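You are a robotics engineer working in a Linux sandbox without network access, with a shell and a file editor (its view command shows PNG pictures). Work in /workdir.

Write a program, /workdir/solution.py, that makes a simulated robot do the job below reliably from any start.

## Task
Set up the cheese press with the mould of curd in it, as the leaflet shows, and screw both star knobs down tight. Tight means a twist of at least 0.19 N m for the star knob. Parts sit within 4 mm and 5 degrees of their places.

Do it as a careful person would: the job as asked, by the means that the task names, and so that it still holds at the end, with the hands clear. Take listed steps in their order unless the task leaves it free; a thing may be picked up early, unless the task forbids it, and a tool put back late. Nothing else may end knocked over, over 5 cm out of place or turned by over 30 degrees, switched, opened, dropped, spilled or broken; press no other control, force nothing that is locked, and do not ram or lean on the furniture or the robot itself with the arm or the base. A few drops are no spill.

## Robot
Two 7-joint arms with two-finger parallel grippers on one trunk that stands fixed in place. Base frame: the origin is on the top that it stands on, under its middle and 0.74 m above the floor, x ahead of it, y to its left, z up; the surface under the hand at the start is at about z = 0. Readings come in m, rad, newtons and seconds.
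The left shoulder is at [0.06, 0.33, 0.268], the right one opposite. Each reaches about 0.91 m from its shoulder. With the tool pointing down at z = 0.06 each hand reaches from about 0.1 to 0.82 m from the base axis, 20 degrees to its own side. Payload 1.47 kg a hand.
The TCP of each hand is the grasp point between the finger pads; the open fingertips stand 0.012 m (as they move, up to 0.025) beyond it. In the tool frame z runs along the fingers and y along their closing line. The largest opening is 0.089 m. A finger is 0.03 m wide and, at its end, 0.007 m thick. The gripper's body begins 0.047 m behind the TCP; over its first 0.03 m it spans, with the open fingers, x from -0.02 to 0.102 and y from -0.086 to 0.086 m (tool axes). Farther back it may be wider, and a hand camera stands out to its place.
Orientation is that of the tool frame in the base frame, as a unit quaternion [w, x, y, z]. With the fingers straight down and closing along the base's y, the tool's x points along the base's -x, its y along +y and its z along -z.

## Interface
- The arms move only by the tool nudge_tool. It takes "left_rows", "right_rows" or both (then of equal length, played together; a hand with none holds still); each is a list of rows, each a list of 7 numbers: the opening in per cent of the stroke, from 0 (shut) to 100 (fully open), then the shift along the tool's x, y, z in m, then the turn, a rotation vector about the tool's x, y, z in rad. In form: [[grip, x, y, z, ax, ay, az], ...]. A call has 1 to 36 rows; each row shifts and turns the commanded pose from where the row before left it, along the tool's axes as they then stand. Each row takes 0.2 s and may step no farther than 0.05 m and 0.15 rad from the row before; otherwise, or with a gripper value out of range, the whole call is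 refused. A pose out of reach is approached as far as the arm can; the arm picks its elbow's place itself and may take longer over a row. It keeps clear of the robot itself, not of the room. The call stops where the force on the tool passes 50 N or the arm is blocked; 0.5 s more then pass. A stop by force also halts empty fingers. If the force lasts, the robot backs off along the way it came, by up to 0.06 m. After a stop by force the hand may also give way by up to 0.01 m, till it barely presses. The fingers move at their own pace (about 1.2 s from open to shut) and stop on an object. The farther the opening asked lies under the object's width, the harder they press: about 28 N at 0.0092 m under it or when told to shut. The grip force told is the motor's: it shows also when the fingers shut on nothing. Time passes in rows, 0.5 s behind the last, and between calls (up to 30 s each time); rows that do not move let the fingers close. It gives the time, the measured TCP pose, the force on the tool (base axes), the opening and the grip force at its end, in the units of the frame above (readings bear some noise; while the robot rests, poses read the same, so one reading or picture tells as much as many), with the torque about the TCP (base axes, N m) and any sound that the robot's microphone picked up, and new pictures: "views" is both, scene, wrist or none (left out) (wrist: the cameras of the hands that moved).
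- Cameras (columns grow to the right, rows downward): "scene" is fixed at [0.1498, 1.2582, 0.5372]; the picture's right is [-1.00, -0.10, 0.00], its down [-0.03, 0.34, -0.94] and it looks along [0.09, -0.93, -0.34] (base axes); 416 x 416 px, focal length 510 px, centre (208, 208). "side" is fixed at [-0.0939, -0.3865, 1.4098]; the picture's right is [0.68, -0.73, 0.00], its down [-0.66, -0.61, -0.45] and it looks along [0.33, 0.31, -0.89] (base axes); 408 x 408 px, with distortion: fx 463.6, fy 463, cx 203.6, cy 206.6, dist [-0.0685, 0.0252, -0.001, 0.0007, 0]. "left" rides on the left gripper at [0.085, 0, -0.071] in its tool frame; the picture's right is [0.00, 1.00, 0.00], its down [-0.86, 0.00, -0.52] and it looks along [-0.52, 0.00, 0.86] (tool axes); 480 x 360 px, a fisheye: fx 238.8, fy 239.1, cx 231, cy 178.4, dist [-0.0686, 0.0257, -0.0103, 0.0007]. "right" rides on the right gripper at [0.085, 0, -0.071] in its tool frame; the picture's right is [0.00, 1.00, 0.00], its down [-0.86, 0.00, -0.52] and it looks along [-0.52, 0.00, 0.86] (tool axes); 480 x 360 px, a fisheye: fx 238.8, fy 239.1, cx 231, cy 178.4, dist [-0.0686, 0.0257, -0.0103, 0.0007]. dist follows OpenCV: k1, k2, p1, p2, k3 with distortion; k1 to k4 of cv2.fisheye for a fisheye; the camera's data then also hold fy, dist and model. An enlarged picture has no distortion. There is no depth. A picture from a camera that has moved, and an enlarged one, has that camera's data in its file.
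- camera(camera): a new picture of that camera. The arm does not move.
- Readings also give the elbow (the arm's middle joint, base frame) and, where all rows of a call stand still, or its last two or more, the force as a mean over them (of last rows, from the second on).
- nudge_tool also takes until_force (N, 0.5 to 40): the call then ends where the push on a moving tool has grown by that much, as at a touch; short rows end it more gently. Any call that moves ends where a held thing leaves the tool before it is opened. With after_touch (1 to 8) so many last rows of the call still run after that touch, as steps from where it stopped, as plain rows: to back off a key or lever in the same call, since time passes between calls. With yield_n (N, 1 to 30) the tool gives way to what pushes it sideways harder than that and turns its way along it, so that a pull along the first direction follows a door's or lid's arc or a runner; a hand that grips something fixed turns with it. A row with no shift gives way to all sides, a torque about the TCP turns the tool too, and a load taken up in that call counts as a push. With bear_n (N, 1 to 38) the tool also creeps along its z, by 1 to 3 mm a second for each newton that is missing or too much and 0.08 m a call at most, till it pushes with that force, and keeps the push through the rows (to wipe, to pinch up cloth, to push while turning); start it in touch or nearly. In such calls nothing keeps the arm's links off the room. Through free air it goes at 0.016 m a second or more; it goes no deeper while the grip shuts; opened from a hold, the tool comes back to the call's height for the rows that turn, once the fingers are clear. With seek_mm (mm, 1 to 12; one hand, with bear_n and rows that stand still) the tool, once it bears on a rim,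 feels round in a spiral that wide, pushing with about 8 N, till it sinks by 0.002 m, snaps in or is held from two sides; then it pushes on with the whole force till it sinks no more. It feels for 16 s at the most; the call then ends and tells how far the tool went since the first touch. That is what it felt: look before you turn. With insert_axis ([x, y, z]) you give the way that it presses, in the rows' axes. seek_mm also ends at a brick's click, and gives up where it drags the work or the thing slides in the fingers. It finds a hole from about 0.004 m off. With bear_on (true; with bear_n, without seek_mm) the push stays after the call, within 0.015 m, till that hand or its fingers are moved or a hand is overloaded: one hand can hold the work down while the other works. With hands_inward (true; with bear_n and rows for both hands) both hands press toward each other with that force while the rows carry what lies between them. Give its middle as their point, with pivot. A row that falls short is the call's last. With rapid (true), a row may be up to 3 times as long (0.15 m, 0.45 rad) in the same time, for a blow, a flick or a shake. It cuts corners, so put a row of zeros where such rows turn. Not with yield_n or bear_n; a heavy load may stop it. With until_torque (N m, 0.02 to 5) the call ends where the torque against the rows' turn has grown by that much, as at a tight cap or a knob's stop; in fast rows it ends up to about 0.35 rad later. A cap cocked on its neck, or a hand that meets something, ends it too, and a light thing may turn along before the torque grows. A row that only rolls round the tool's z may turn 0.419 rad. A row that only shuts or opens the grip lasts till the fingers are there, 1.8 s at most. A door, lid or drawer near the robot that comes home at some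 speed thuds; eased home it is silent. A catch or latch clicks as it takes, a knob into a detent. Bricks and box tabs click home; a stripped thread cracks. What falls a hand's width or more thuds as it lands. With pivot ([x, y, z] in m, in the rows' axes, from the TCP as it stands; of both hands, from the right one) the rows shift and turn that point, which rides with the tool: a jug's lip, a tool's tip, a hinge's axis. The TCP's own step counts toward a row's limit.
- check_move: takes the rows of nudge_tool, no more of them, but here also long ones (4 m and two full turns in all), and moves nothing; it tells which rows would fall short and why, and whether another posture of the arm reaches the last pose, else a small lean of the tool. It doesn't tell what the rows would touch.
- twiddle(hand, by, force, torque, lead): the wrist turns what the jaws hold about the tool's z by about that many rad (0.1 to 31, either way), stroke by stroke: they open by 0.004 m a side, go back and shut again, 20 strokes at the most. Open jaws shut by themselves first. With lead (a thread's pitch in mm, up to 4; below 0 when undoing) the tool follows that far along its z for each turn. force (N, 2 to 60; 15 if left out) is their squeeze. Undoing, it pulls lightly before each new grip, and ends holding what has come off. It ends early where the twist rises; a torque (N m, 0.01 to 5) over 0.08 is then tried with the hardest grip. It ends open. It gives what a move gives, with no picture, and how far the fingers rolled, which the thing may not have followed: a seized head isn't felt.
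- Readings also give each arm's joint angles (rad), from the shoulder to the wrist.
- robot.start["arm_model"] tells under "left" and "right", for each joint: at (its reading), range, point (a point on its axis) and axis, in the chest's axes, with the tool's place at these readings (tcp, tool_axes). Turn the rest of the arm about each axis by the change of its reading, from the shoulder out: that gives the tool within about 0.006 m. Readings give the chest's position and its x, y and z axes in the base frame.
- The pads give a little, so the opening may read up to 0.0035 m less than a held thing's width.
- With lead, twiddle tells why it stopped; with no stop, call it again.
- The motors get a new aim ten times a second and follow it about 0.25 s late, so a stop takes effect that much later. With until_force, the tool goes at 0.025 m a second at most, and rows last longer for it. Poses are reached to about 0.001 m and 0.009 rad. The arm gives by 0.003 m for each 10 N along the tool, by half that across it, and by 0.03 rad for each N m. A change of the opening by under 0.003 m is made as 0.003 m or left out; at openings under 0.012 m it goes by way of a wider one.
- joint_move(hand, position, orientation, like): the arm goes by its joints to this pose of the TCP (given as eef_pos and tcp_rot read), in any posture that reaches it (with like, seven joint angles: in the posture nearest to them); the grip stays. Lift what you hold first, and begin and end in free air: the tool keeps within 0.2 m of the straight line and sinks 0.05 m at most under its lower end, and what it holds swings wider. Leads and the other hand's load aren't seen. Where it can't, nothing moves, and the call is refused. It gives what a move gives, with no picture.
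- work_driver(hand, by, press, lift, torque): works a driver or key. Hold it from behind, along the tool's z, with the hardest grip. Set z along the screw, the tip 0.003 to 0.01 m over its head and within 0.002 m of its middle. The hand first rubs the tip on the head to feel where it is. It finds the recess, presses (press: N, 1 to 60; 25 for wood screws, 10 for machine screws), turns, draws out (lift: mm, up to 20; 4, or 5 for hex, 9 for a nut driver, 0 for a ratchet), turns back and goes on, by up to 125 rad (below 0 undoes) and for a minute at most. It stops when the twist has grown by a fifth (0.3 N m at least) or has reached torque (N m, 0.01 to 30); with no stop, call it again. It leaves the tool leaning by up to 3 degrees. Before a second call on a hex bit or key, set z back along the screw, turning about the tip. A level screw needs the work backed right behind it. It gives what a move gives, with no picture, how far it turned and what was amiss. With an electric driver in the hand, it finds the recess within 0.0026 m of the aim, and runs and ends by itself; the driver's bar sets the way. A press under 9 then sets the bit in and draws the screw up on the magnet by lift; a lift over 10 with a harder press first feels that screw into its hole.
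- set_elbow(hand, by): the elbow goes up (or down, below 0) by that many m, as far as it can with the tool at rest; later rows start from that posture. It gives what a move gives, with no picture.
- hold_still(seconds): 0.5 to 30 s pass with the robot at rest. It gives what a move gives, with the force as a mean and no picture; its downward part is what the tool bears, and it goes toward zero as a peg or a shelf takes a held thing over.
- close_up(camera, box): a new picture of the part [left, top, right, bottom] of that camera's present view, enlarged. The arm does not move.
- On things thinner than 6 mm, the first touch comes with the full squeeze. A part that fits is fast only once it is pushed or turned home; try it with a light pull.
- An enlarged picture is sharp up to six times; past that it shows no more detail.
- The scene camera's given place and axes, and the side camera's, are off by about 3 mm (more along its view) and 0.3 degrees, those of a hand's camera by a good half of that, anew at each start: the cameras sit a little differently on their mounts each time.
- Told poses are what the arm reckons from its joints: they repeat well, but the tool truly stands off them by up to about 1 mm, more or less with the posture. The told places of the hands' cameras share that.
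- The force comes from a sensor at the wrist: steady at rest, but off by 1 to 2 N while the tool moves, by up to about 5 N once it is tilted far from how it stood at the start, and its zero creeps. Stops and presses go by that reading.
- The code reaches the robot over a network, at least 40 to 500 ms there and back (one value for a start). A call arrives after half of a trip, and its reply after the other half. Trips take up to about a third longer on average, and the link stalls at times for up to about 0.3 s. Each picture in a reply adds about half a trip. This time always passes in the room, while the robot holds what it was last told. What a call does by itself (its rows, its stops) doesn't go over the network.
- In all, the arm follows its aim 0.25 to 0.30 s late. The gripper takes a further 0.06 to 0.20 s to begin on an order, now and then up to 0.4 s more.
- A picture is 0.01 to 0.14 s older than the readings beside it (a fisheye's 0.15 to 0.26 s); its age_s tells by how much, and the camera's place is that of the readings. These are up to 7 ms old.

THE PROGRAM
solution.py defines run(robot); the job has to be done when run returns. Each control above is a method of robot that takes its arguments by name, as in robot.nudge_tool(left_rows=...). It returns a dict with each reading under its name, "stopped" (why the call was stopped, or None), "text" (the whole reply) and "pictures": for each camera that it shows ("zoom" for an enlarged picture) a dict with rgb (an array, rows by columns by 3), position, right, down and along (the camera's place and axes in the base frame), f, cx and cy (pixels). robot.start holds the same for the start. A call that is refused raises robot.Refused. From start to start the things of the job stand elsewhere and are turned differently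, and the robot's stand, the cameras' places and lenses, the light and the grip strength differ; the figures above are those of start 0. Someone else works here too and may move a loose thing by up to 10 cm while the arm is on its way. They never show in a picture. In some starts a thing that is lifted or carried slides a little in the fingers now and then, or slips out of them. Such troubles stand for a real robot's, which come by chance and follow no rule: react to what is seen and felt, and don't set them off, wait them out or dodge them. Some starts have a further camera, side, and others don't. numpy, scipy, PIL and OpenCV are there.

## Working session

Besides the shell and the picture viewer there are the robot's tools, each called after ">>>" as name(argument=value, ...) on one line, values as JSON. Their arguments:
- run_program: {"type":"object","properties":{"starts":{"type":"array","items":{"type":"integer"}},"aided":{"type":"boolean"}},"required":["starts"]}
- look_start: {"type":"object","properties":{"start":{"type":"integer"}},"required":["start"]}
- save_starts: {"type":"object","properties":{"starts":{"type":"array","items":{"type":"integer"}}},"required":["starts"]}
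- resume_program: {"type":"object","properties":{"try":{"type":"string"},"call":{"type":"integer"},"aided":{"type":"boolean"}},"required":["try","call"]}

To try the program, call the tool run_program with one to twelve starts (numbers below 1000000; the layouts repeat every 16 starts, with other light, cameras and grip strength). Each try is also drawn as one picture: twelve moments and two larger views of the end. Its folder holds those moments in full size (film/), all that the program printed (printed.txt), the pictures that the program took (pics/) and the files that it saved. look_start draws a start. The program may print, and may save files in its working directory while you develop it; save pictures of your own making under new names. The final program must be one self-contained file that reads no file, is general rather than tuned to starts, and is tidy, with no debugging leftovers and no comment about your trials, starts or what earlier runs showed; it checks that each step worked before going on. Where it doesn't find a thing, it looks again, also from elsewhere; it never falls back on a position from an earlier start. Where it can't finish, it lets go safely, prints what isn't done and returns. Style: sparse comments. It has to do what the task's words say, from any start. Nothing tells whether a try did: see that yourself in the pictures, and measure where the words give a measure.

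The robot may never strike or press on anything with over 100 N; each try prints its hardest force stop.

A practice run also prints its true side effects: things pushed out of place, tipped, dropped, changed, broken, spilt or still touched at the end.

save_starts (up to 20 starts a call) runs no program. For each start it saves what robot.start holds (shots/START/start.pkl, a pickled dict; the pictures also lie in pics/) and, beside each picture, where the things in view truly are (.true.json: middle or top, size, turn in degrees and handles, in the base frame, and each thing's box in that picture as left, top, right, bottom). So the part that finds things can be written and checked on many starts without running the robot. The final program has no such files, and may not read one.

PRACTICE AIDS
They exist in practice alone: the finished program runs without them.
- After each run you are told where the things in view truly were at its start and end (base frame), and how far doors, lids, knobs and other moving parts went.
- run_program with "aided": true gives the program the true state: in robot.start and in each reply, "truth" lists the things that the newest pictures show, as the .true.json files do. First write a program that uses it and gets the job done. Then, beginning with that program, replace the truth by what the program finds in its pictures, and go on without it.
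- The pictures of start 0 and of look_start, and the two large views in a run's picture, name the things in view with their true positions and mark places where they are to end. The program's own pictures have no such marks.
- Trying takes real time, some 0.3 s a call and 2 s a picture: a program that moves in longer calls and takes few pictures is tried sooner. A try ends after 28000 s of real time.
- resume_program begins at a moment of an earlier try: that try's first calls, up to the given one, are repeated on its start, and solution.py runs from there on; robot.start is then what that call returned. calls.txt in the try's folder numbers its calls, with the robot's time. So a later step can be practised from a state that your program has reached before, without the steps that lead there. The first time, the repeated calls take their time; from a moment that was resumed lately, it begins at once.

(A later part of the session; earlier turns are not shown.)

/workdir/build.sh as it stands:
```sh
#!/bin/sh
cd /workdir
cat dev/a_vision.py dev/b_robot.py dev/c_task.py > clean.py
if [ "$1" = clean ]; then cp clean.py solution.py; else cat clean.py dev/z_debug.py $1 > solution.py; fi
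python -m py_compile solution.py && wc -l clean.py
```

```bash
cd /workdir && cat dev/b_robot.py
```

```text
# ---------------------------------------------------------------- the room

@dataclass(eq=False)
class Part:
    kind: Kind
    pose: np.ndarray
    placed: bool = False


def distance_to(mask, cell):
    """Signed distance to the cells of a mask."""
    inside, outside = (cv2.distanceTransform(m.astype(np.uint8), cv2.DIST_L2, 5) for m in (mask, ~mask))
    return np.clip((outside - inside) * cell, -1, 1)


class Room:
    """What stands in a hand's way. A wall is assumed wherever the table ends."""

    LOW, CELL, LEAFLET_TOP = (-0.6, -1.1), 0.005, 0.27

    def __init__(self):
        self.points = grid(self.LOW, (1.2, 1.1), self.CELL)
        self.bare = np.zeros(self.points.shape[:2], bool)
        self.parts = []
        self.to_wall = self.to_leaflet = None

    def near(self, xy, radius):
        return np.linalg.norm(self.points[..., :2] - xy, axis=2) < radius

    def note(self, view):
        table = view.shows(self.points) & (view.painted(self.points, "table") > 0.5)
        self.bare |= cv2.morphologyEx(table.astype(np.uint8), cv2.MORPH_OPEN, np.ones((3, 3))) > 0
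        for part in self.parts:
            self.bare |= part.kind.distance(part.pose, self.points) < 0.03
        _, labels, sizes, _ = cv2.connectedComponentsWithStats(self.bare.astype(np.uint8))
        top = np.argwhere(labels == 1 + sizes[1:, cv2.CC_STAT_AREA].argmax())[:, ::-1]
        hull = cv2.fillConvexPoly(np.zeros(self.bare.shape, np.uint8), cv2.convexHull(top.astype(np.int32)), 1) > 0
        home = self.near(SHOULDERS["left"], 0.3) | self.near(SHOULDERS["right"], 0.3) | self.near((0, 0), 0.3)
        covered = cv2.morphologyEx((hull & ~self.bare & ~home).astype(np.uint8), cv2.MORPH_OPEN, np.ones((15, 15)))
        self.to_wall, self.to_leaflet = distance_to(~hull & ~home, self.CELL), distance_to(covered > 0, self.CELL)

    def read(self, field, points):
        return remap(field, (points[..., :2] - self.LOW) / self.CELL)[..., 0]

    def gaps(self, balls, ignore=()):
        """Least gaps of balls (x, y, z, radius) to the wall, to the leaflet and to each part."""
        solids = [(self.read(self.to_wall, balls), 9), (self.read(self.to_leaflet, balls), self.LEAFLET_TOP)]
        solids += [(part.kind.distance(part.pose, balls), part.pose[2, 3] + part.kind.height)
                   for part in self.parts if part not in ignore]
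        return np.array([(corner_distance(level, balls[:, 2] - top) - balls[:, 3]).min() for level, top in solids])

    def crowding(self, balls, ignore=()):
        gaps = self.gaps(balls, ignore)
        return 5 * (np.clip(1 - gaps / 0.025, 0, 3) ** 2).sum() + 50 * (np.delete(gaps, 1) < 0).sum()

    def vacant(self, xy, radius):
        """Whether a disc of the table is clear of the robot's feet and of all known parts."""
        return (all(np.linalg.norm(xy - foot) > radius + size for foot, size in FEET)
                and all(part.kind.distance(part.pose, xy) > radius for part in self.parts))


# ---------------------------------------------------------------- the hands

def fingertip(opening):
    """How far the fingertips stand beyond the TCP."""
    return np.sqrt(0.055 ** 2 - (opening / 2 - 0.009) ** 2) - 0.03


def gripper_balls(opening):
    tip, y = fingertip(opening), opening / 2
    half = [(x, y + 0.004, tip - 0.005, 0.005) for x in (-0.01, 0, 0.01)]
    half += [(x, y + 0.007, tip - 0.022, 0.009) for x in (-0.007, 0.007)]
    half += [(0, y + 0.014, tip - 0.045, 0.016), (0, y + 0.027, -0.06, 0.018),
             (0, 0.02, -0.082, 0.035), (-0.03, 0.018, -0.105, 0.026)]
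    middle = [(0.09, 0, -0.08, 0.02), (0.055, 0, -0.11, 0.018)] + [(0, 0, z, 0.045) for z in (-0.14, -0.19, -WRIST)]
    return np.vstack([half, np.array(half) * (1, -1, 1, 1), middle])


def part_balls(kind):
    radius = kind.radius or kind.half[1]
    size = min(radius, 0.012)
    return np.array([(x + (radius - size) * np.cos(a), (radius - size) * np.sin(a), size, size)
                     for x in np.unique(np.linspace(-1, 1, 9) * (kind.half[0] - kind.half[1]))
                     for a in np.arange(8) * np.pi / 4])


class Hand:
    """One arm. aim is the commanded pose, which the rows of a call start from."""

    def __init__(self, robot, name, room):
        self.robot, self.name, self.room = robot, name, room
        self.shoulder = SHOULDERS[name]
        self.readings = dict(robot.start)
        self.aim, self.opening = self.tcp, STROKE
        self.mount, self.calibrated = np.eye(4), False
        self.lens = robot.start["pictures"][name]
        self.camera = np.linalg.inv(self.tcp) @ camera_pose(self.lens)
        self.load = self.held = None   # the kind of part in the fingers, and its pose in the tool frame

    def call(self, control, **arguments):
        self.readings.update(getattr(self.robot, control)(**arguments))
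        return self.readings

    def read(self, key):
        return self.readings[f"{self.name}_{key}"]

    @property
    def tcp(self):
        return pose(self.read("eef_pos"), Rotation.from_quat(np.roll(self.read("tcp_rot"), -1)).as_matrix())

    @property
    def foot(self):
        """Height of the held part's foot."""
        return (self.tcp @ self.held)[2, 3]

    def bringing(self, place):
        """The tool pose that puts the held part at place."""
        return place @ np.linalg.inv(self.held)

    def radius(self, frame):
        return np.linalg.norm(frame[:2, 3] - self.shoulder)

    def azimuth(self, frame):
        return bearing(frame[:2, 3] - self.shoulder)

    def roll(self, frame):
        """Angle of the camera from the direction away from the shoulder."""
        return wrap(tool_yaw(frame) - self.azimuth(frame))

    def station(self, radius, azimuth, z, roll=0.0):
        return hanging((*self.shoulder + radius * heading(azimuth), z), azimuth + roll)

    def spare(self, frame):
        """How far a pose lies within the arm's reach; below 0 if out of it."""
        wrist = frame @ pose((0, 0, -WRIST))
        stretch = np.hypot(self.radius(wrist) - 0.076, wrist[2, 3] - 0.268)
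        return min(0.635 - stretch, 1.5 * (self.radius(wrist) - 0.185), ROLL_LIMIT - abs(self.roll(frame)))

    def balls(self, poses, opening=None):
        """Gripper, load and forearm at these poses, as balls."""
        shape = gripper_balls(self.opening if opening is None else opening)
        if self.load:
            load = part_balls(self.load)
            shape = np.r_[shape, np.c_[carry(self.held, load[:, :3]), load[:, 3]]]
        balls = []
        for frame in poses:
            wrist, back = carry(frame, (0, 0, -WRIST)), np.r_[-heading(self.azimuth(frame)), 0]
            balls += [np.c_[carry(frame, shape[:, :3]), shape[:, 3]],
                      [(*wrist + 0.076 * back, 0.05), (*wrist + 0.15 * back + 0.03 * UP, 0.045)]]
        return np.vstack(balls)

    # -- moving

    def rows(self, poses):
        steps = [np.linalg.inv(a) @ b for a, b in zip([self.aim, *poses], poses)]
        return {f"{self.name}_rows": [[100 * self.opening / STROKE, *s[:3, 3].tolist(), *rotvec(s[:3, :3]).tolist()]
                                      for s in steps]}

    def reaches(self, poses):
        picks = np.unique(np.linspace(0, len(poses) - 1, 30).round().astype(int))
        try:
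            return "every row" in self.robot.check_move(**self.rows([poses[i] for i in picks]))["text"]
        except self.robot.Refused:
            return False

    def play(self, poses, **options):
        """Run through poses; returns why the hand stopped short, or None."""
        for first in range(0, len(poses), 36):
            part = poses[first:first + 36]
            stopped = self.call("nudge_tool", views="none", **self.rows(part), **options)["stopped"]
            tcp = self.tcp
            if stopped:
                path = [p for a, b in zip([self.aim, *part], part) for p in line(a, b, 0.0005, 0.01)]
                self.aim = min(path, key=lambda p: np.linalg.norm((p - tcp)[:3] * (0.1, 0.1, 0.1, 1)))
            else:
                self.aim = part[-1]
            if np.linalg.norm((tcp - self.aim)[:3] * (0.1, 0.1, 0.1, 1)) > 0.006:
                self.aim = tcp
                stopped = stopped or "it fell short"
            if stopped:
                return stopped
        return None

    def follow(self, poses, **options):
        stopped = self.play(poses, **options)
        if stopped:
            raise Trouble(f"the {self.name} hand stopped: {stopped}")
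        self.aim = pose(0.3 * (self.tcp - self.aim)[:3, 3]) @ self.aim

    def go(self, goal, step=0.02):
        self.follow(line(self.aim, goal, step, 0.1) + [goal])

    def arc(self, start, end):
        """Poses that swing round the shoulder, so that the wrist stays within its range."""
        ends = np.array([(self.radius(f), self.azimuth(f), f[2, 3], self.roll(f)) for f in (start, end)])
        leans = np.array([rotvec(self.station(*e)[:3, :3].T @ f[:3, :3]) for e, f in zip(ends, (start, end))])
        r, a, z, roll = ends[1] - ends[0]
        count = 1 + int(max(np.linalg.norm((r, z, a * ends[:, 0].max())) / 0.035,
                            (abs(a + roll) + np.linalg.norm(leans[1] - leans[0])) / 0.14))
        return [self.station(*(1 - t, t) @ ends) @ pose(axes=turn((1 - t, t) @ leans))
                for t in np.arange(1, count + 1) / count]

    def route(self, goal):
        """The lowest clear way to goal: out along the fingers, round the shoulder, and in along them."""
        best = None
        for tucked in (False, True):
            for z in (0.16, 0.22, 0.28, 0.31, 0.34, 0.37, 0.4):
                out, back = (f @ pose((0, 0, min(0, (z - f[2, 3]) / f[2, 2]))) for f in (self.aim, goal))
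                stops = [out, back]
                if tucked:
                    roll = np.copysign(np.pi / 2, self.roll(out) + self.roll(back))
                    stops[1:1] = [self.station(TUCKED, self.azimuth(f), max(z, 0.3), roll) for f in stops]
                swing = [out] + [p for a, b in zip(stops, stops[1:]) for p in self.arc(a, b)]
                if min(self.spare(p) for p in swing[1:]) < min(0, self.spare(self.aim), self.spare(goal)) - 0.01:
                    continue
                gap = self.room.gaps(self.balls(swing)).min()
                poses = line(self.aim, out, 0.03, 0.1) + swing[1:] + line(back, goal, 0.03, 0.1) + [goal]
                if gap > 0.02 and self.reaches(poses):
                    return poses
                if 0.0 < gap <= 0.02 and (best is None or gap > best[0]):
                    best = gap, poses
        return best[1] if best and self.reaches(best[1]) else None

    def travel(self, goal):
        self.lift_elbow()
        poses = self.route(goal)
        if poses is None:
            raise Trouble(f"the {self.name} hand finds no clear way")
        self.follow(poses)

    def lift_elbow(self):
        aside = (self.read("elbow")[:2] - self.shoulder) @ heading(self.azimuth(self.aim) + np.pi / 2)
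        if abs(aside) > 0.13:
            self.call("set_elbow", hand=self.name, by=0.2)

    def unwind(self, goal):
        """Go by the joints to a pose in free air, in the plain elbow-up posture."""
        side = SIDE[self.name]
        like = [-side * self.azimuth(goal), -0.5, 0, 1.9, 0, 1.4, side * self.roll(goal)]
        self.call("joint_move", hand=self.name, position=goal[:3, 3].tolist(), like=[float(q) for q in like],
                  orientation=np.roll(Rotation.from_matrix(goal[:3, :3]).as_quat(), 1).tolist())
        self.aim = self.tcp

    def park(self):
        azimuth = SIDE[self.name] * 1.3
        if abs(self.azimuth(self.aim) - azimuth) > 0.05 or self.radius(self.aim) > TUCKED + 0.01:
            self.load, self.opening = None, 0.03
            self.travel(self.station(TUCKED, azimuth, 0.34, np.copysign(np.pi / 2, self.roll(self.aim))))
            self.unwind(self.aim)

    def settle(self, goal):
        """Come to goal from a small turn away: the arm leaves very small steps out."""
        for sign in (1, -1, 1, -1, 1):
            away = goal @ pose((0, 0, -0.004), turn(sign * np.array((0.012, 0.012, 0.025))))
            self.follow(line(self.aim, away, 0.02, 0.1) + [goal, goal])
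            shift, twist = (self.tcp - goal)[:3, 3], rotvec(self.tcp[:3, :3] @ goal[:3, :3].T)
            self.aim = pose(self.aim[:3, 3] + 0.3 * shift, turn(0.4 * twist) @ self.aim[:3, :3])
            if np.linalg.norm(shift[:2]) < 0.0006 and np.linalg.norm(twist) < 0.005:
                return

    def twist(self, by, step, **options):
        """Roll the tool clockwise as seen from above; returns why it stopped short, or None."""
        count = int(abs(by) / step) + 1
        stopped = self.play([self.aim @ pose(axes=turn(UP * by * n / count)) for n in range(1, count + 1)], **options)
        if "bear_n" in options:
            self.aim = at_height(self.aim, self.tcp[2, 3] - 0.0003 * options["bear_n"])
        return stopped

    def feel(self, goal, step, force=4.0):
        """Move toward goal until something is touched; returns whether it was."""
        stopped = self.play(line(self.aim, goal, step, 0.05), until_force=force)
        if self.load:
            self.check_load()
        return bool(stopped)

    # -- gripping

    def fingers(self, opening):
        self.opening = float(np.clip(opening, 0, STROKE))
        self.play([self.aim] * 3)

    def holds(self):
        width, wanted = self.read("grip_width"), self.load.width
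        return max(0.0008, wanted - 0.005) < width < wanted + 0.003 and self.read("grasp_force") > 5

    def check_load(self):
        if not self.holds():
            raise Trouble(f"the {self.load.name} is not properly in the fingers")

    def let_go(self):
        self.fingers(self.load.width + 0.008)
        self.load = None

    # -- looking

    def view(self, picture):
        """The camera is placed by the TCP's reading, so that sights and moves share one frame."""
        told = camera_pose(picture)
        told[:3, 3] += (self.tcp - told @ np.linalg.inv(self.camera))[:3, 3]
        return View(picture, told, self.mount)

    def picture(self):
        return self.view(self.call("camera", camera=self.name)["pictures"][self.name])

    def close_up(self, kind, guess, margin):
        wide = View(self.lens, self.tcp @ self.camera, self.mount)
        edges = carry(guess, kind.edges[:, :3])
        corners = wide.pixels(edges[:, None] + margin * np.r_[np.eye(3), -np.eye(3)]).reshape(-1, 2)
        size = np.array(wide.rgb.shape[1::-1])
        side = int(np.clip(np.ptp(corners, axis=0).max() + 10, 80, size[1]))
        corner = np.clip((corners.min(0) + corners.max(0) - side) / 2, 0, size - side).astype(int).tolist()
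        reply = self.call("close_up", camera=self.name, box=[*corner, corner[0] + side, corner[1] + side])
        return self.view(reply["pictures"]["zoom"])

    def sight(self, kind, guess, span, spin=0.1):
        """Measure an upright part near guess; returns its pose, the fit's share and the view."""
        view = self.close_up(kind, guess, span)
        spin = min(spin, kind.period / 2)
        return (*match(view, kind, guess, (span, span, 0, 0, 0, spin)), view)
```

```bash
cd /workdir && cat dev/c_task.py; cat dev/z_debug.py; cat dev/x4.py; cat mkres.py
```

```text
# ---------------------------------------------------------------- the job

@dataclass(eq=False)
class Seat:
    """A part's place: its foot at height z, on the part of the seat named by on."""
    kind: Kind
    on: "Seat"
    z: float
    post: int = None       # the post that it goes over, if on just one
    part: Part = None

    @property
    def mouth(self):
        """Height at which the part's foot first meets the press."""
        return POST_TOP if self.post is not None or self.kind is BAR else self.on.z + self.on.kind.height


def grasp_pose(part, yaw, lean, side):
    """Tool pose that takes a standing part; the lowest corner of a leaning pad stays off the table."""
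    kind, slope = part.kind, abs(np.sin(lean))
    corner = max(kind.floor, kind.tips - PAD * slope)
    edge = min(PAD, (kind.tips + 0.002 - corner) / (slope + 1e-9))
    crossing = hanging(part.pose[:3, 3] + UP * (corner + edge * slope), yaw) @ pose((kind.offset[0], side * kind.offset[1], 0))
    return crossing @ pose(axes=turn((0, lean, 0))) @ pose((np.sign(lean) * (PAD - edge), 0, -fingertip(kind.width)))


def grasp_yaws(part):
    if part.kind is BAR:
        return part_yaw(part.pose) + np.array([0, np.pi])
    if part.kind in (KNOB, DISH):
        return part_yaw(part.pose) + np.arange(6) * np.pi / 3
    return np.arange(24) * np.pi / 12


def wide(kind):
    """Opening with which a part is approached."""
    return kind.width + (0.012 if kind is DISH else 0.018)


def backed(frame, by):
    return frame @ pose((0, 0, -by))


def hover(grasp):
    """The pose on the way to a grasp at which the fingers are still above all loose parts."""
    return backed(grasp, max(0.05, (0.12 - grasp[2, 3]) / -grasp[2, 2]))


class Job:
    def __init__(self, robot):
        self.robot, self.room = robot, Room()
        self.hands = [Hand(robot, name, self.room) for name in SIDE]
        self.ground = Seat(BASE, None, 0.0)
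        self.posts = []
        dish = Seat(DISH, self.ground, 0.03)
        mould = Seat(MOULD, dish, 0.034)
        follower = Seat(FOLLOWER, mould, 0.084)
        pusher = Seat(PUSHER, follower, 0.098)
        bar = Seat(BAR, pusher, 0.15)
        springs = [Seat(SPRING, bar, 0.168, post) for post in (0, 1)]
        washers = [Seat(WASHER, spring, 0.204, spring.post) for spring in springs]
        self.knobs = [Seat(KNOB, washer, 0.213, washer.post) for washer in washers]
        self.seats = [dish, mould, follower, pusher, bar, *springs, *washers, *self.knobs]

    def use(self, hand):
        for other in self.hands:
            if other is not hand:
                other.park()
        return hand

    # -- finding things

    def missing(self):
        return [kind for kind, count in STOCK.items() if sum(p.kind is kind for p in self.room.parts) < count]

    def scan(self, hand, least=0.5):
        """Look for the missing parts from where the hand is."""
        view, guesses = hand.picture(), []
        for score, kind, guess in [c for kind in self.missing() for c in candidates(view, kind)]:
            if score > least and np.linalg.norm(guess[:2, 3] - view.eye[:2]) < 0.4 and self.room.vacant(guess[:2, 3], 0):
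                guess, share = match(view, kind, guess, (0.02, 0.02, 0, 0, 0, min(0.1, kind.period)))
                guesses.append((score * share, kind, guess))
        for merit, kind, guess in sorted(guesses, key=lambda g: -g[0]):
            if merit > 0.6 * least and kind in self.missing() and self.room.vacant(guess[:2, 3], 0.008):
                found, share, close = hand.sight(kind, guess, 0.012, np.pi / 6 if kind is KNOB else 0.05)
                if share > 0.65 and close.shows(carry(found, UP * kind.height)):
                    if kind is DISH:
                        found = standing(found[:2, 3], 0, lug_bearing(close, found))
                    self.room.parts.append(Part(kind, found))
                    if kind is BASE:
                        self.set_base(self.room.parts[-1], found)
        self.room.note(view)

    def set_base(self, base, found):
        """Take a new pose of the base, and with it of the posts and of all that is on it."""
        if not self.posts:
            self.ground.part, base.placed = base, True
            self.posts = [Part(POST, base.pose @ pose((x, 0, 0)), True) for x in (-POST_X, POST_X)]
            self.room.parts += self.posts
        change = found @ np.linalg.inv(base.pose)
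        for part in self.room.parts:
            if part.placed:
                part.pose = change @ part.pose

    def survey(self, hands, stations, least=0.5, thorough=False):
        for hand in hands:
            for radius, azimuth in stations:
                if not thorough and not self.missing():
                    return
                self.use(hand).opening = STROKE
                poses = hand.route(hand.station(radius, SIDE[hand.name] * azimuth, 0.34))
                if poses:
                    hand.follow(poses)
                    self.scan(hand, least)

    def search(self, first):
        hands = sorted(self.hands, key=lambda hand: hand is not first)
        self.survey(hands, STATIONS)
        self.survey(hands, MORE_STATIONS, 0.35)
        if self.missing():
            raise Trouble("not found: " + ", ".join(kind.name for kind in self.missing()))

    def prepare(self):
        for hand in self.hands:
            self.room.note(hand.view(hand.lens))
            hand.go(at_height(hand.aim, max(0.38, hand.aim[2, 3])), 0.04)
        for hand in self.hands:
            hand.unwind(hand.station(TUCKED, hand.azimuth(hand.aim), 0.38))
            self.room.note(hand.picture())
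        self.survey(self.hands[::-1], STATIONS, thorough=True)

    def locate(self, hand, part, span=0.006):
        """Measure a part of the press afresh."""
        found, share, view = hand.sight(part.kind, part.pose, span, 0.03)
        if share < 0.5:
            raise Trouble(f"the {part.kind.name} is not seen in its place")
        part.pose = found
        return view

    def calibrate(self, hand):
        """Find how the camera sits on the hand, from several views of a post's end."""
        post = min(self.posts, key=lambda p: hand.radius(p.pose))
        self.use(hand).opening = 0.03
        rays, eyes = [], []
        for roll, back, height in CALIBRATION_VIEWS:
            goal = hanging(carry(post.pose, UP * (POST_TOP + height)), hand.azimuth(post.pose) + roll) @ pose((-back, 0, 0))
            poses = hand.route(goal) if hand.spare(goal) > 0 else None
            if poses:
                hand.follow(poses + [goal])
                found, share, view = hand.sight(POST, post.pose, 0.01)
                if share > 0.45:
                    post.pose = found
                    rays.append(view.local(carry(found, UP * POST_TOP)))
                    eyes.append(view.told)
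        if len(rays) < 4:
            raise Trouble("the post is not seen from enough sides")

        def misses(x):
            mount, top = pose(x[:3], turn(x[3:6])), (*x[6:], POST_TOP)
            seen = np.array([carry(np.linalg.inv(eye @ mount), top) for eye in eyes])
            off = seen[:, :2] - np.array(rays)[:, :2] * (seen[:, 2] / np.array(rays)[:, 2])[:, None]
            return np.r_[off.ravel() / 0.00015, x[:3] / 0.003, x[3:6] / 0.006]

        x = least_squares(misses, np.r_[np.zeros(6), post.pose[:2, 3]], loss="soft_l1", x_scale=0.001).x
        hand.mount, hand.calibrated = pose(x[:3], turn(x[3:6])), True

    # -- taking

    def grasps(self, hand, part):
        """Ways for a hand to take a part, as (cost, yaw, lean, side), the best first."""
        ways = []
        for lean in np.radians((0, -10, -20, -30, -38)):
            for yaw in grasp_yaws(part):
                for side in (1, -1) if part.kind.offset[1] else (1,):
                    grasp = grasp_pose(part, yaw, lean, side)
                    spare = min(hand.spare(grasp), hand.spare(hover(grasp)))
                    if spare > 0:
                        balls = hand.balls([backed(grasp, d) for d in (0, 0.03, 0.06, 0.12)], wide(part.kind) + 0.004)
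                        cost = (self.room.crowding(balls, [part]) + 100 * (balls[:, 2] < balls[:, 3] - 0.001).any()
                                + 10 * (lean < 0) - 8 * lean + 30 * max(0, 0.06 - spare) + 0.1 * abs(hand.roll(grasp)))
                        ways.append((cost, yaw, lean, side))
        return sorted(way for way in ways if way[0] < 50)

    def reach_for(self, hand, part, ways):
        """Bring a hand over a part in the first of these ways that it can; returns that way, or None."""
        self.use(hand).opening = wide(part.kind)
        hand.lift_elbow()
        for _, *way in ways[:6]:
            grasp = grasp_pose(part, *way)
            poses = hand.route(hover(grasp))
            if poses and hand.reaches(poses + [grasp]):
                hand.follow(poses)
                return way
        return None

    def take(self, hand, part, yaw, lean, side):
        kind = part.kind
        found, share, view = hand.sight(kind, part.pose, 0.012, np.pi / 6 if kind is KNOB else 0.06)
        if share < 0.6:
            self.room.parts.remove(part)
            raise Trouble(f"the {kind.name} has moved")
        part.pose = standing(found[:2, 3], 0, lug_bearing(view, found)) if kind is DISH else found
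        yaw = min(grasp_yaws(part), key=lambda y: abs(wrap(y - yaw)))
        grasp = grasp_pose(part, yaw, lean, side)
        near = backed(grasp, kind.height - kind.tips + 0.008)
        hand.settle(near)
        if hand.feel(grasp, 0.004):
            raise Trouble(f"the fingers meet something at the {kind.name}")

        hand.fingers(0 if kind.width < 0.012 else kind.width - 0.012)
        hand.load, hand.held = kind, np.linalg.inv(hand.tcp) @ part.pose
        hand.held[1, 3] = -side * kind.offset[1]
        self.room.parts.remove(part)
        hand.check_load()
        hand.go(raised(hand.aim, 0.012), 0.003)
        hand.go(hover(hand.aim), 0.01)
        hand.check_load()

    def set_down(self, hand, taker):
        """Stand the held part on a free spot from which taker can lift it with the tool upright."""
        kind, start = hand.load, hand.aim @ hand.held
        spots = []
        for xy in grid((0.15, -0.6), (0.6, 0.6), 0.03)[..., :2].reshape(-1, 2):
            spot = standing(xy)
            if 0.26 < taker.radius(spot) < 0.52 and self.room.vacant(xy, kind.extent + 0.035):
                spot = standing(xy, 0, part_yaw(start) + hand.azimuth(spot) - hand.azimuth(start))
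                goal = hand.bringing(spot)
                if min(hand.spare(goal), hand.spare(hover(goal))) > 0.04:
                    spots.append((self.room.crowding(hand.balls([goal, hover(goal)])) + 3 * apart(spot, start), spot))
        for _, spot in sorted(spots, key=lambda s: s[0])[:10]:
            goal = hand.bringing(spot)
            poses = hand.route(hover(goal))
            if poses and hand.reaches(poses + [goal]):
                break
        else:
            raise Trouble(f"there is no room to set the {kind.name} down")
        hand.follow(poses)
        self.inspect(hand)
        goal = hand.bringing(spot)
        hand.settle(raised(goal, 0.008))
        hand.feel(raised(goal, -0.004), 0.001, 3.0)
        hand.let_go()
        hand.go(backed(hand.aim, 0.06), 0.008)
        self.room.parts.append(Part(kind, spot))

    def fetch(self, seat):
        """Returns a hand that holds the seat's part upright and can bring it there."""
        place = at_height(self.posts[seat.post].pose if seat.post is not None else self.ground.part.pose, 0.3)
        able = [hand for hand in self.hands if hand.radius(place) < 0.6]

        def cost(plan):
            hand, part, ways = plan
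            return (ways[0][0] + 12 * (hand not in able) + 20 * (hand.radius(part.pose) > 0.62)
                    + 3 * hand.radius(place) + 3 * hand.radius(part.pose))

        for _ in range(3):
            if seat.kind in self.missing():
                self.search(able[0])
            plans = [(hand, part, self.grasps(hand, part)) for hand in self.hands
                     for part in self.room.parts if part.kind is seat.kind and not part.placed]
            for hand, part, ways in sorted((plan for plan in plans if plan[2]), key=cost):
                if not hand.calibrated:
                    self.calibrate(hand)
                way = self.reach_for(hand, part, ways)
                if way:
                    break
            else:
                raise Trouble(f"the {seat.kind.name} is out of reach")
            self.take(hand, part, *way)
            if way[1] == 0 and hand in able:
                return hand
            self.set_down(hand, hand if hand in able else able[0])
        raise Trouble(f"the {seat.kind.name} cannot be taken upright")

    # -- placing

    def inspect(self, hand):
        """Measure how the part lies in the fingers: it may have slid or swung between the pads."""
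        hand.check_load()
        kind = hand.load
        view = hand.close_up(kind, raised(hand.tcp @ hand.held, -0.004), 0.01)
        tool = view.told @ np.linalg.inv(hand.camera)
        sag, spin = 0.03 * bool(kind.offset[1]), 0.015 * any(kind.half)
        found, share = match(view, kind, tool @ hand.held, (0.001, 0.001, 0.001, sag, 0.02, spin), tool)
        for drop in (0.0, 0.008, 0.016, 0.024):
            guess = raised(tool @ hand.held, -drop)
            slid, better = match(view, kind, guess, (0.005, 0.001, 0.005, sag, 0.15, spin), tool)
            if better > share + 0.08:
                found, share = slid, better
        if share < 0.35:
            raise Trouble(f"the {kind.name} is not seen in the fingers")
        hand.held = np.linalg.inv(tool) @ found

    def approach(self, hand, seat):
        """Choose the held part's turn, look at its place from there, and return its pose in place."""
        kind, base = seat.kind, self.ground.part.pose
        cues = self.posts if kind is BAR else [seat.on.part if seat.post is None else self.posts[seat.post]]
        turned = wrap(part_yaw(hand.aim @ hand.held) - tool_yaw(hand.aim))
        yaws = part_yaw(base) + (np.array([0, np.pi]) if any(kind.offset) else np.arange(24) * np.pi / 12)

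        def target(yaw):
            return standing(np.mean([cue.pose[:2, 3] for cue in cues], axis=0), seat.z, yaw + turned)

        def vantage(cue, yaw):
            hang = hand.aim[2, 3] - (hand.aim @ hand.held)[2, 3]
            aside = (-0.06, 0.055, 0) if kind is BAR else (-0.06 if cue.kind is POST else -0.085, 0, 0)
            return hanging((*cue.pose[:2, 3], POST_TOP + 0.028 + hang), yaw) @ pose(aside)

        def cost(yaw):
            goal = hand.bringing(target(yaw))
            looks = [vantage(cue, yaw) for cue in cues]
            spare = min(hand.spare(p) for p in [goal, at_height(goal, looks[0][2, 3]), *looks])
            stack = [p for p in self.room.parts if p.placed and (p.kind is not POST or p in cues)]
            crowding = self.room.crowding(hand.balls([goal, raised(goal, 0.04), raised(goal, 0.08), *looks]), stack)
            start = 2.4 if kind is KNOB else 0
            return crowding + 100 * (spare < 0) + 30 * max(0, 0.06 - spare) + 0.3 * abs(hand.roll(goal) - start)

        yaw = min(yaws, key=cost)
        for cue in cues:
            hand.travel(vantage(cue, yaw))
            self.locate(hand, cue)
        self.inspect(hand)
        place = target(yaw)
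        if kind is BAR:
            across = bearing(cues[1].pose[:, 3] - cues[0].pose[:, 3])
            place = standing(place[:2, 3], seat.z, part_yaw(place) + wrap(across - part_yaw(place), np.pi))
        return place

    def insert(self, hand, seat, place):
        """Lower the held part into its place; where it catches on a rim, lift it and try beside that spot."""
        hand.go(at_height(hand.bringing(place), hand.aim[2, 3]))
        hand.settle(hand.bringing(at_height(place, seat.mouth + 0.003)))
        aim, rim = place, np.inf
        while True:
            if hand.feel(hand.bringing(raised(aim, -0.001)), 0.001) and hand.foot > seat.z + 0.002:
                self.inspect(hand)
            foot = hand.foot
            if foot < seat.z + 0.002:
                return aim
            if foot < rim - 0.003:
                rim, others = foot, [pose((*shift, 0)) @ aim for shift in SHIFTS]
            if not others:
                raise Trouble(f"the {seat.kind.name} does not go into its place")
            hand.go(raised(hand.aim, 0.005), 0.003)
            aim = others.pop(0)
            hand.go(hand.bringing(at_height(aim, foot + 0.002)))

    def fit(self, seat):
        hand = self.fetch(seat)
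        place = self.approach(hand, seat)
        part = Part(seat.kind, (self.start_thread if seat.kind is KNOB else self.insert)(hand, seat, place), True)
        hand.let_go()
        self.room.parts.append(part)
        seat.part = part
        if seat.kind is KNOB:
            self.screw(hand, part, seat.z + 0.001, 0.12)
        hand.go(backed(hand.aim, 0.07), 0.008)
        self.locate(hand, part)

    # -- screwing

    def start_thread(self, hand, seat, place):
        """Set the knob on its post, turn it on, and try with a light pull that the thread has taken."""
        hand.go(at_height(hand.bringing(place), hand.aim[2, 3]))
        hand.settle(hand.bringing(at_height(place, POST_TOP + 0.003)))
        if not hand.feel(hand.bringing(at_height(place, POST_TOP - 0.003)), 0.001, 3.0):
            raise Trouble("the knob does not meet its post")
        hand.twist(min(5.0, hand.roll(hand.aim) + 2.5), 0.14, bear_n=3, until_torque=0.15)
        threaded = hand.tcp
        if not hand.feel(raised(hand.aim, 0.005), 0.0007, 3.0):
            raise Trouble("the knob's thread has not taken")
        hand.go(threaded)
        return standing(place[:2, 3], (threaded @ hand.held)[2, 3], part_yaw(threaded @ hand.held))

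    def over(self, hand, knob):
        """The grasp of a threaded knob from which a stroke begins."""
        grasps = [grasp_pose(knob, yaw, 0, 1) for yaw in grasp_yaws(knob)]
        return min(grasps, key=lambda grasp: abs(hand.roll(grasp) - SWEEP / 2))

    def screw(self, hand, knob, z, torque):
        """Turn a knob down stroke by stroke, to z or till it resists with torque; returns whether it does."""
        while knob.pose[2, 3] > z:
            hand.opening = wide(KNOB)
            hand.play([hand.aim])
            hand.twist(hand.roll(hand.aim) - hand.roll(self.over(hand, knob)), 0.41)
            hand.go(raised(self.over(hand, knob), -PITCH / 3))
            hand.fingers(KNOB.width - 0.012)
            hand.load, start = KNOB, hand.roll(hand.tcp)
            hand.check_load()
            hand.load = None
            sweep = min(SWEEP, (knob.pose[2, 3] - z) / PITCH * 2 * np.pi + 0.5)
            stopped = hand.twist(sweep, 0.41 if knob.pose[2, 3] > 0.2155 else 0.1, until_torque=torque)
            turned = start - hand.roll(hand.tcp)
            knob.pose = knob.pose @ standing((0, 0), -PITCH * turned / (2 * np.pi), -turned)
            log("stroke", round(turned, 2), "z", round(knob.pose[2, 3] * 1000, 2), stopped, "T", hand.read("torque"), _err(hand))
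            if stopped:
                break
        hand.fingers(wide(KNOB))
        return bool(stopped)

    def recover(self):
        """Empty the hands and lift them clear."""
        for hand in self.hands:
            if hand.load and hand.holds():
                hand.go(hover(hand.aim), 0.01)
                self.set_down(hand, hand)
            elif hand.load:
                hand.let_go()
                hand.play(line(hand.aim, at_height(hand.aim, max(0.3, hand.aim[2, 3])), 0.02, 0.1))

    def run(self):
        self.prepare()
        self.search(self.hands[0])
        for seat in self.seats:
            for _ in range(4):
                try:
                    if not seat.part:
                        self.recover()
                        self.fit(seat)
                except Trouble as trouble:
                    if "not written" in str(trouble):
                        raise
            if not seat.part:
                return


def run(robot):
    Job(robot).run()


# ================= DEV ONLY
import pickle, time, traceback, functools
np.set_printoptions(precision=4, suppress=True, linewidth=200)
_n = [0]; _T = [0.0]; _calls = [0]; _quiet = [0]
def log(*a): print(f"[{_calls[0]} {_T[0]:.0f}s]", *a)
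def _p(f): return np.r_[f[:3, 3] * 1000, np.degrees(part_yaw(f)), np.degrees(tilt(f))].round(2)
_match = match
def match(view, kind, guess, spans, tool=None):
    f, s = _match(view, kind, guess, spans, tool)
    if view.picture.get("model") != "fisheye" and not (tool is not None and spans[0] > 0.002 and s < 0.5):
        _n[0] += 1
        img = np.ascontiguousarray(view.picture["rgb"]).copy()
        o = kind.outline(carry(np.linalg.inv(f), view.eye))
        for u in view.pixels(carry(f, o[:, :3])):
            if np.abs(u).max() < 2000: cv2.circle(img, (int(u[0] * 16), int(u[1] * 16)), 12, (0, 255, 0), -1, cv2.LINE_AA, 4)
        cv2.putText(img, f"{_n[0]} c{_calls[0]} {kind.name} {s:.2f}", (4, 20), 0, 0.6, (255, 255, 0), 2)
        cv2.imwrite(f"ov_{_n[0]:03d}.jpg", img[..., ::-1])
        _M.append(dict(n=_n[0], call=_calls[0], kind=kind.name, guess=guess, spans=spans, tool=tool, told=view.told, frame=view.frame, found=f, share=s))
        log("match", _n[0], kind.name, f"{s:.2f}", _p(f), "d", ((f - guess)[:3, 3] * 1000 @ (np.eye(3) if tool is None else tool[:3, :3])).round(2))
    return f, s
_M = []
class _Spy:
    def __init__(s, r): s._r = r; s.start = r.start; s.Refused = r.Refused
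    def __getattr__(s, k):
        def f(**a):
            _calls[0] += 1
            r = getattr(s._r, k)(**a)
            _T[0] = r.get("t", _T[0])
            if r.get("stopped"): "by as much as was asked" in r["stopped"] or log("STOP", k, r["stopped"])
            if k == "check_move" and "every row" not in r["text"]: log("check:", r["text"][:260])
            if k in ("twiddle",) or "sound" in r.get("text", "") or "heard" in r.get("text", ""): log("TEXT", r["text"][:700].replace("\n", " | "))
            return r
        return f
def _trace(cls, name, after):
    g = getattr(cls, name)
    @functools.wraps(g)
    def f(self, *a, **k):
        r = g(self, *a, **k); after(self, r, *a, **k); return r
    setattr(cls, name, f)
def _err(h): return f"err {((h.tcp - h.aim)[:3, 3] * 1000).round(1)} rot {(rotvec(h.tcp[:3, :3] @ h.aim[:3, :3].T) * 1000).round(0)} F {np.array(h.read('wrist_force'))} w {h.read('grip_width')} gf {h.read('grasp_force')}"
_trace(Hand, "settle", lambda h, r, g: log("settle", _err(h)))
_trace(Hand, "feel", lambda h, r, *a: log("feel", r, "foot", _p(h.tcp @ h.held) if h.load else _p(h.tcp), _err(h)))
_trace(Hand, "fingers", lambda h, r, o: log("fingers", round(o, 4), _err(h)))
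_g = Hand.lift_elbow
def _le(h):
    a, c = np.array(h.read("joint angles")), _calls[0]; _g(h)
    if c != _calls[0]: log("elbow", a, np.array(h.read("joint angles")), _err(h))
Hand.lift_elbow = _le
_trace(Hand, "unwind", lambda h, r, g: log("unwind", h.name, np.array(h.read("joint angles"))))
_trace(Job, "scan", lambda j, r, h, *a: log("scan", h.name, _p(h.tcp), "missing", [k.name for k in j.missing()]))
_trace(Job, "calibrate", lambda j, r, h: log("mount", h.name, h.mount[:3, 3] * 1000, rotvec(h.mount[:3, :3]) * 1000))
_trace(Job, "take", lambda j, r, h, p, *w: log("TOOK", h.name, p.kind.name, "lean", round(np.degrees(w[1])), "held", h.held[:3, 3] * 1000, "q", np.array(h.read("joint angles"))))
_trace(Job, "inspect", lambda j, r, h: log("held", h.held[:3, 3] * 1000, "axis", h.held[:3, 2], _err(h)))
_trace(Job, "fit", lambda j, r, s: log("=== FITTED", s.kind.name, _p(s.part.pose), "rel base", (np.linalg.inv(j.ground.part.pose) @ s.part.pose)[:3, 3] * 1000))
_STATE = None
def _save(j):
    P = j.room.parts
    st = dict(call=_calls[0], bare=np.packbits(j.room.bare), parts=[(p.kind.name, p.pose, p.placed) for p in P], seats=[P.index(s.part) if s.part in P else None for s in [j.ground, *j.seats]],
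              posts=[P.index(p) for p in j.posts], hands=[dict(mount=h.mount, camera=h.camera, calibrated=h.calibrated, aim=h.aim, opening=h.opening, held=h.held, load=h.load and h.load.name) for h in j.hands])
    pickle.dump(st, open(f"state_{_calls[0]}.pkl", "wb"))
def _restore(j, st):
    K = {k.name: k for k in [*STOCK, POST]}; _calls[0] = st["call"] + 3
    j.room.bare = np.unpackbits(st["bare"])[:j.room.bare.size].reshape(j.room.bare.shape) > 0
    P = j.room.parts = [Part(K[n], p, pl) for n, p, pl in st["parts"]]
    for s, i in zip([j.ground, *j.seats], st["seats"]): s.part = None if i is None else P[i]
    j.posts = [P[i] for i in st["posts"]]
    for h, d in zip(j.hands, st["hands"]): h.__dict__.update(d); h.load = d["load"] and K[d["load"]]
    j.room.note(j.hands[0].view(j.hands[0].lens)); j.prepare = lambda: None
for _name in ("fit", "prepare", "fetch"): _trace(Job, _name, lambda j, r, *a: _save(j))
_init = Trouble.__init__
def _ti(self, *a): log("TROUBLE", *a); _init(self, *a)
Trouble.__init__ = _ti
def run(robot):
    spy = _Spy(robot)
    if any(n not in robot.start.get("pictures", {}) or "arm_model" not in robot.start for n in SIDE):
        spy.start = dict(robot.hold_still(seconds=0.5)); spy.start["pictures"] = {n: robot.camera(camera=n)["pictures"][n] for n in SIDE}
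    job = Job(spy)
    if _STATE: _restore(job, _STATE)
    import sys, io
    out, sys.stdout = sys.stdout, open("log.txt", "w", buffering=1)
    try: job.run()
    except Exception: traceback.print_exc(file=sys.stdout)
    log("end"); sys.stdout = out
    for l in open("log.txt"):
        if "TROUBLE" in l or "Error" in l or not l.startswith(("[", " ", "Trace")): print(l.strip()[:150])
    pickle.dump(_M, open("matches.pkl", "wb"))
    r = job.room
    if r.to_wall is not None:
        img = np.dstack([(r.to_leaflet < 0) * 255, r.bare * 160, (r.to_wall < 0) * 255]).astype(np.uint8)
        cv2.imwrite("room.png", img.transpose(1, 0, 2)[::-1, ::-1])
_r = Job.run
def _run(self):
    _r(self)
    for torque in (0.08, 0.14, 0.2, 0.26):
      for seat in self.knobs[::-1]:
        knob = seat.part
        hand = min(self.hands, key=lambda h: h.radius(knob.pose))
        self.use(hand).opening = wide(KNOB)
        hand.travel(raised(self.over(hand, knob), 0.06))
        hand.settle(raised(self.over(hand, knob), 0.025))
        hand.feel(self.over(hand, knob), 0.004)
        log("TIGHTEN", seat.post, torque, self.screw(hand, knob, 0.195, torque))
        hand.go(backed(hand.aim, 0.07), 0.008)
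        hand.picture()
Job.run = _run
import sys,base64,zlib,subprocess
run,call=sys.argv[1:3]
b=base64.b64encode(zlib.compress(open(f'/workdir/runs/{run}/state_{call}.pkl','rb').read())).decode()
open('/workdir/dev/_res.py','w').write(f"import base64, zlib\n_STATE = pickle.loads(zlib.decompress(base64.b64decode('{b}')))\n"+''.join(open(f).read() for f in sys.argv[3:]))
subprocess.run(['/workdir/build.sh','dev/_res.py'])
```

```bash
cd /workdir && ls runs/ && ls runs/024_start3 | head -50 && grep -n -E "stroke|TIGHTEN|FITTED|TROUBLE|STOP" runs/024_start3/log.txt | cut -c1-260; nproc; free -g
```

```text
002_start0
003_start1
004_start0
005_start0
006_start0
007_start12
007_start2
007_start6
008_start2
011_start0
012_start0
013_start0
014_start0
015_start1
015_start3
016_start3
017_start3
018_start3
019_start3
020_start3
021_start3
022_start3
023_start3
024_start3
calls.txt
film
film.png
log.txt
matches.pkl
ov_001.jpg
ov_002.jpg
ov_003.jpg
ov_004.jpg
ov_005.jpg
ov_006.jpg
ov_007.jpg
ov_008.jpg
ov_009.jpg
ov_010.jpg
ov_011.jpg
ov_012.jpg
ov_013.jpg
ov_014.jpg
ov_015.jpg
ov_016.jpg
ov_017.jpg
ov_018.jpg
ov_019.jpg
ov_020.jpg
ov_021.jpg
ov_022.jpg
ov_023.jpg
ov_024.jpg
ov_025.jpg
ov_026.jpg
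ov_027.jpg
ov_028.jpg
ov_029.jpg
ov_030.jpg
ov_031.jpg
ov_032.jpg
ov_033.jpg
ov_034.jpg
ov_035.jpg
ov_036.jpg
ov_037.jpg
ov_038.jpg
ov_039.jpg
ov_040.jpg
ov_041.jpg
ov_042.jpg
ov_043.jpg
ov_044.jpg
ov_045.jpg
50:[96 148s] === FITTED whey dish [ 406.21 -116.95   30.     51.47    0.  ] rel base [ 0.1594 -0.027  30.    ]
74:[144 234s] === FITTED curd mould [ 407.42 -116.53   34.     21.71    0.  ] rel base [-0.9836 -0.6175 34.    ]
90:[167 284s] === FITTED follower disc [ 406.54 -115.24   84.     21.99    0.  ] rel base [ 0.0718 -1.7689 84.    ]
117:[212 371s] === FITTED pusher block [ 408.01 -117.01   98.     77.19    0.  ] rel base [-1.6369 -0.223  98.    ]
151:[248 441s] === FITTED press bar [ 407.68 -117.4   150.     -8.09    0.  ] rel base [ -1.3634   0.2136 150.    ]
186:[284 506s] === FITTED press spring [ 493.61 -130.16  168.    -38.31    0.  ] rel base [-88.2397   0.4148 168.    ]
202:[307 558s] === FITTED press spring [ 320.02 -105.4   168.    -53.42    0.  ] rel base [ 87.1086   1.0019 168.    ]
218:[334 611s] === FITTED thrust washer [ 492.79 -129.84  204.     21.8     0.  ] rel base [-87.3802   0.2182 204.    ]
245:[374 678s] === FITTED thrust washer [ 320.18 -104.44  204.     54.22    0.  ] rel base [ 87.085    0.0322 204.    ]
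260:[400 734s] stroke 4.19 z 219.45 None T [0.03, -0.13, -0.02] err [ 0.2  0.4 -0.7] rot [2. 1. 2.] F [ 0.2  0.5 -2. ] w 0.0372 gf 28.3
262:[405 746s] stroke 4.19 z 218.45 None T [0.04, -0.12, 0.04] err [-0.3 -0.5 -1. ] rot [-1.  2. -1.] F [-1.7 -2.5 -0.1] w 0.0372 gf 28.4
264:[410 758s] stroke 4.19 z 217.45 None T [0.06, -0.14, 0.01] err [ 0.2 -0.5 -0.8] rot [-2.  3.  2.] F [-1.2 -2.5  0. ] w 0.0372 gf 28.0
266:[415 770s] stroke 4.19 z 216.45 None T [0.03, -0.07, 0.03] err [-0.  -0.2  0.1] rot [ 0.  0. -1.] F [-0.6  0.1  0. ] w 0.0372 gf 27.9
268:[420 781s] stroke 4.19 z 215.45 None T [0.08, -0.13, 0.03] err [ 0.1 -0.4 -1. ] rot [ 1.  3. -3.] F [-1.7 -2.7  0. ] w 0.0372 gf 28.0
270:[426 801s] stroke 4.18 z 214.45 None T [-0.11, -0.04, 0.03] err [-0.  -0.7 -0.8] rot [-2. -1.  3.] F [-2.1 -3.   0. ] w 0.0372 gf 27.8
272:[431 814s] STOP nudge_tool stopped in row 18 (right hand): the torque grew by the amount asked; the commanded pose is now the measured one
273:[431 814s] stroke 1.58 z 214.08 stopped in row 18 (right hand): the torque grew by the amount asked; the commanded pose is now the measured one T [0.03, -0.1, -0.15] err [ 0.6 -0.1 -0. ] rot [ 2.  1. -2.] F [-0.8  0.9  0.2] w 0.0372 gf 28.1
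276:[434 819s] === FITTED star knob [ 493.67 -129.85  214.08  151.39    0.  ] rel base [-88.247    0.1055 214.076 ]
299:[469 888s] stroke 4.19 z 221.39 None T [0.06, -0.12, -0.05] err [ 0.1  0.5 -1. ] rot [-1.  2. -3.] F [ 0.2  0.9 -2.3] w 0.0372 gf 28.0
301:[474 900s] stroke 4.19 z 220.39 None T [0.05, -0.09, 0.03] err [-0.1  0.6 -0.9] rot [-1.  4. -3.] F [-2.9  1.   0.1] w 0.0372 gf 28.6
303:[479 912s] stroke 4.19 z 219.39 None T [0.06, -0.1, -0.01] err [-0.3  0.6 -0.8] rot [-1.  2.  1.] F [-2.9  0.6  0.2] w 0.0372 gf 27.7
305:[484 925s] stroke 4.19 z 218.39 None T [0.08, -0.07, -0.01] err [-0.2  0.5 -1.2] rot [ 0.  3. -2.] F [ 0.5  0.4 -2.3] w 0.0372 gf 27.7
307:[489 939s] stroke 4.19 z 217.39 None T [0.05, -0.06, -0.05] err [-0.5  0.2 -1.3] rot [-3.  0.  2.] F [ 0.5  0.6 -2.3] w 0.0372 gf 28.0
309:[494 951s] stroke 4.2 z 216.39 None T [0.05, -0.1, 0.04] err [ 0.   0.6 -1.4] rot [-1.  2. -6.] F [-3.   0.8 -0.1] w 0.0372 gf 28.1
311:[499 961s] STOP nudge_tool stopped in row 6 (right hand): the torque grew by the amount asked; the commanded pose is now the measured one
312:[499 961s] stroke 1.66 z 216.0 stopped in row 6 (right hand): the torque grew by the amount asked; the commanded pose is now the measured one T [0.02, -0.08, -0.23] err [-0.7 -0.1 -0.3] rot [ 0.  0. -1.] F [-0.9 -0.7  0.2] w 0.0372 gf 28.0
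315:[502 966s] === FITTED star knob [ 320.33 -103.72  216.    102.08    0.  ] rel base [ 87.0494  -0.7059 215.9953]
319:[513 984s] STOP nudge_tool stopped in row 2 (right hand): the torque grew by the amount asked; the commanded pose is now the measured one
320:[513 984s] stroke 0.01 z 215.99 stopped in row 2 (right hand): the torque grew by the amount asked; the commanded pose is now the measured one T [0.09, -0.03, -0.22] err [-0.7 -0.7  0.6] rot [-0. -2. -3.] F [-0.3 -1.4  0.2] w 0.0372 gf 27.5
322:[514 986s] TIGHTEN 1 0.08 True
326:[527 1005s] STOP nudge_tool stopped in row 2 (right hand): the torque grew by the amount asked; the commanded pose is now the measured one
327:[527 1005s] stroke 0.03 z 214.07 stopped in row 2 (right hand): the torque grew by the amount asked; the commanded pose is now the measured one T [0.04, -0.04, -0.16] err [-0.1 -0.   0.5] rot [ 4. -1. -1.] F [-0.3  0.   0.1] w 0.0372 gf 26.7
329:[528 1007s] TIGHTEN 0 0.08 True
333:[540 1024s] STOP nudge_tool stopped in row 2 (right hand): the torque grew by the amount asked; the commanded pose is now the measured one
334:[540 1024s] stroke 0.06 z 215.98 stopped in row 2 (right hand): the torque grew by the amount asked; the commanded pose is now the measured one T [-0.05, -0.08, -0.25] err [-1.3 -0.4 -0.4] rot [-2.  0.  1.] F [-3.5  0.9  0.1] w 0.0372 gf 27.8
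336:[541 1026s] TIGHTEN 1 0.14 True
340:[552 1043s] STOP nudge_tool stopped in row 2 (right hand): the torque grew by the amount asked; the commanded pose is now the measured one
341:[552 1043s] stroke 0.02 z 214.06 stopped in row 2 (right hand): the torque grew by the amount asked; the commanded pose is now the measured one T [0.05, -0.06, -0.21] err [0.6 0.1 0.6] rot [1. 2. 4.] F [0.4 0.3 0.4] w 0.0372 gf 27.3
343:[553 1044s] TIGHTEN 0 0.14 True
347:[567 1065s] STOP nudge_tool stopped in row 2 (right hand): the torque grew by the amount asked; the commanded pose is now the measured one
348:[567 1065s] stroke 0.03 z 215.97 stopped in row 2 (right hand): the torque grew by the amount asked; the commanded pose is now the measured one T [0.02, -0.1, 0.1] err [-0.2 -1.   0.6] rot [-4.  1. -5.] F [-0.2 -0.2  0.1] w 0.0372 gf 27.4
350:[568 1067s] TIGHTEN 1 0.2 True
354:[582 1088s] STOP nudge_tool stopped in row 3 (right hand): the torque grew by the amount asked; the commanded pose is now the measured one
355:[582 1088s] stroke 0.06 z 214.05 stopped in row 3 (right hand): the torque grew by the amount asked; the commanded pose is now the measured one T [0.06, -0.05, -0.23] err [0.1 0.  0.6] rot [-3. -1.  2.] F [-0.4  0.7  0.4] w 0.0372 gf 27.1
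357:[583 1090s] TIGHTEN 0 0.2 True
361:[595 1108s] STOP nudge_tool stopped in row 2 (right hand): the torque grew by the amount asked; the commanded pose is now the measured one
362:[595 1108s] stroke 0.07 z 215.95 stopped in row 2 (right hand): the torque grew by the amount asked; the commanded pose is now the measured one T [0.05, -0.04, 0.18] err [ 0.2 -0.9  0. ] rot [-8.  2. -3.] F [ 1.4 -0.3  0.1] w 0.0372 gf 27.8
364:[596 1110s] TIGHTEN 1 0.26 True
368:[610 1131s] STOP nudge_tool stopped in row 3 (right hand): the torque grew by the amount asked; the commanded pose is now the measured one
369:[610 1131s] stroke 0.09 z 214.03 stopped in row 3 (right hand): the torque grew by the amount asked; the commanded pose is now the measured one T [0.05, -0.05, -0.3] err [-0.   0.1  0.2] rot [-1.  3. -1.] F [-0.7  0.2  0.5] w 0.0372 gf 27.1
371:[611 1132s] TIGHTEN 0 0.26 True
2
               total        used        free      shared  buff/cache   available
Mem:               3           0           3           0           0           3
Swap:              0           0           0
```

```bash
cd /workdir && tail -60 runs/024_start3/calls.txt | cut -c1-260; cat runs/024_start3/printed.txt | tail -30
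```

```text
554 1047.3 s nudge_tool
555 1047.6 s camera
556 1048.0 s check_move
557 1050.6 s nudge_tool
558 1052.2 s nudge_tool
559 1053.7 s nudge_tool
560 1055.0 s nudge_tool
561 1056.5 s nudge_tool
562 1058.7 s nudge_tool
563 1059.7 s nudge_tool
564 1060.8 s nudge_tool
565 1062.0 s nudge_tool
566 1064.2 s nudge_tool
567 1065.3 s nudge_tool
568 1067.1 s nudge_tool
569 1069.9 s nudge_tool
570 1070.2 s camera
571 1070.6 s check_move
572 1073.3 s nudge_tool
573 1074.9 s nudge_tool
574 1076.3 s nudge_tool
575 1077.7 s nudge_tool
576 1079.1 s nudge_tool
577 1081.4 s nudge_tool
578 1082.4 s nudge_tool
579 1083.4 s nudge_tool
580 1084.6 s nudge_tool
581 1087.1 s nudge_tool
582 1088.3 s nudge_tool
583 1090.2 s nudge_tool
584 1093.0 s nudge_tool
585 1093.2 s camera
586 1093.7 s check_move
587 1096.3 s nudge_tool
588 1097.9 s nudge_tool
589 1099.3 s nudge_tool
590 1101.5 s nudge_tool
591 1102.6 s nudge_tool
592 1103.6 s nudge_tool
593 1104.8 s nudge_tool
594 1106.9 s nudge_tool
595 1108.0 s nudge_tool
596 1109.8 s nudge_tool
597 1112.6 s nudge_tool
598 1112.9 s camera
599 1113.3 s check_move
600 1116.0 s nudge_tool
601 1117.6 s nudge_tool
602 1119.0 s nudge_tool
603 1120.4 s nudge_tool
604 1121.8 s nudge_tool
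605 1124.0 s nudge_tool
606 1125.1 s nudge_tool
607 1126.1 s nudge_tool
608 1127.3 s nudge_tool
609 1129.3 s nudge_tool
610 1130.6 s nudge_tool
611 1132.4 s nudge_tool
612 1135.2 s nudge_tool
613 1135.5 s camera
```

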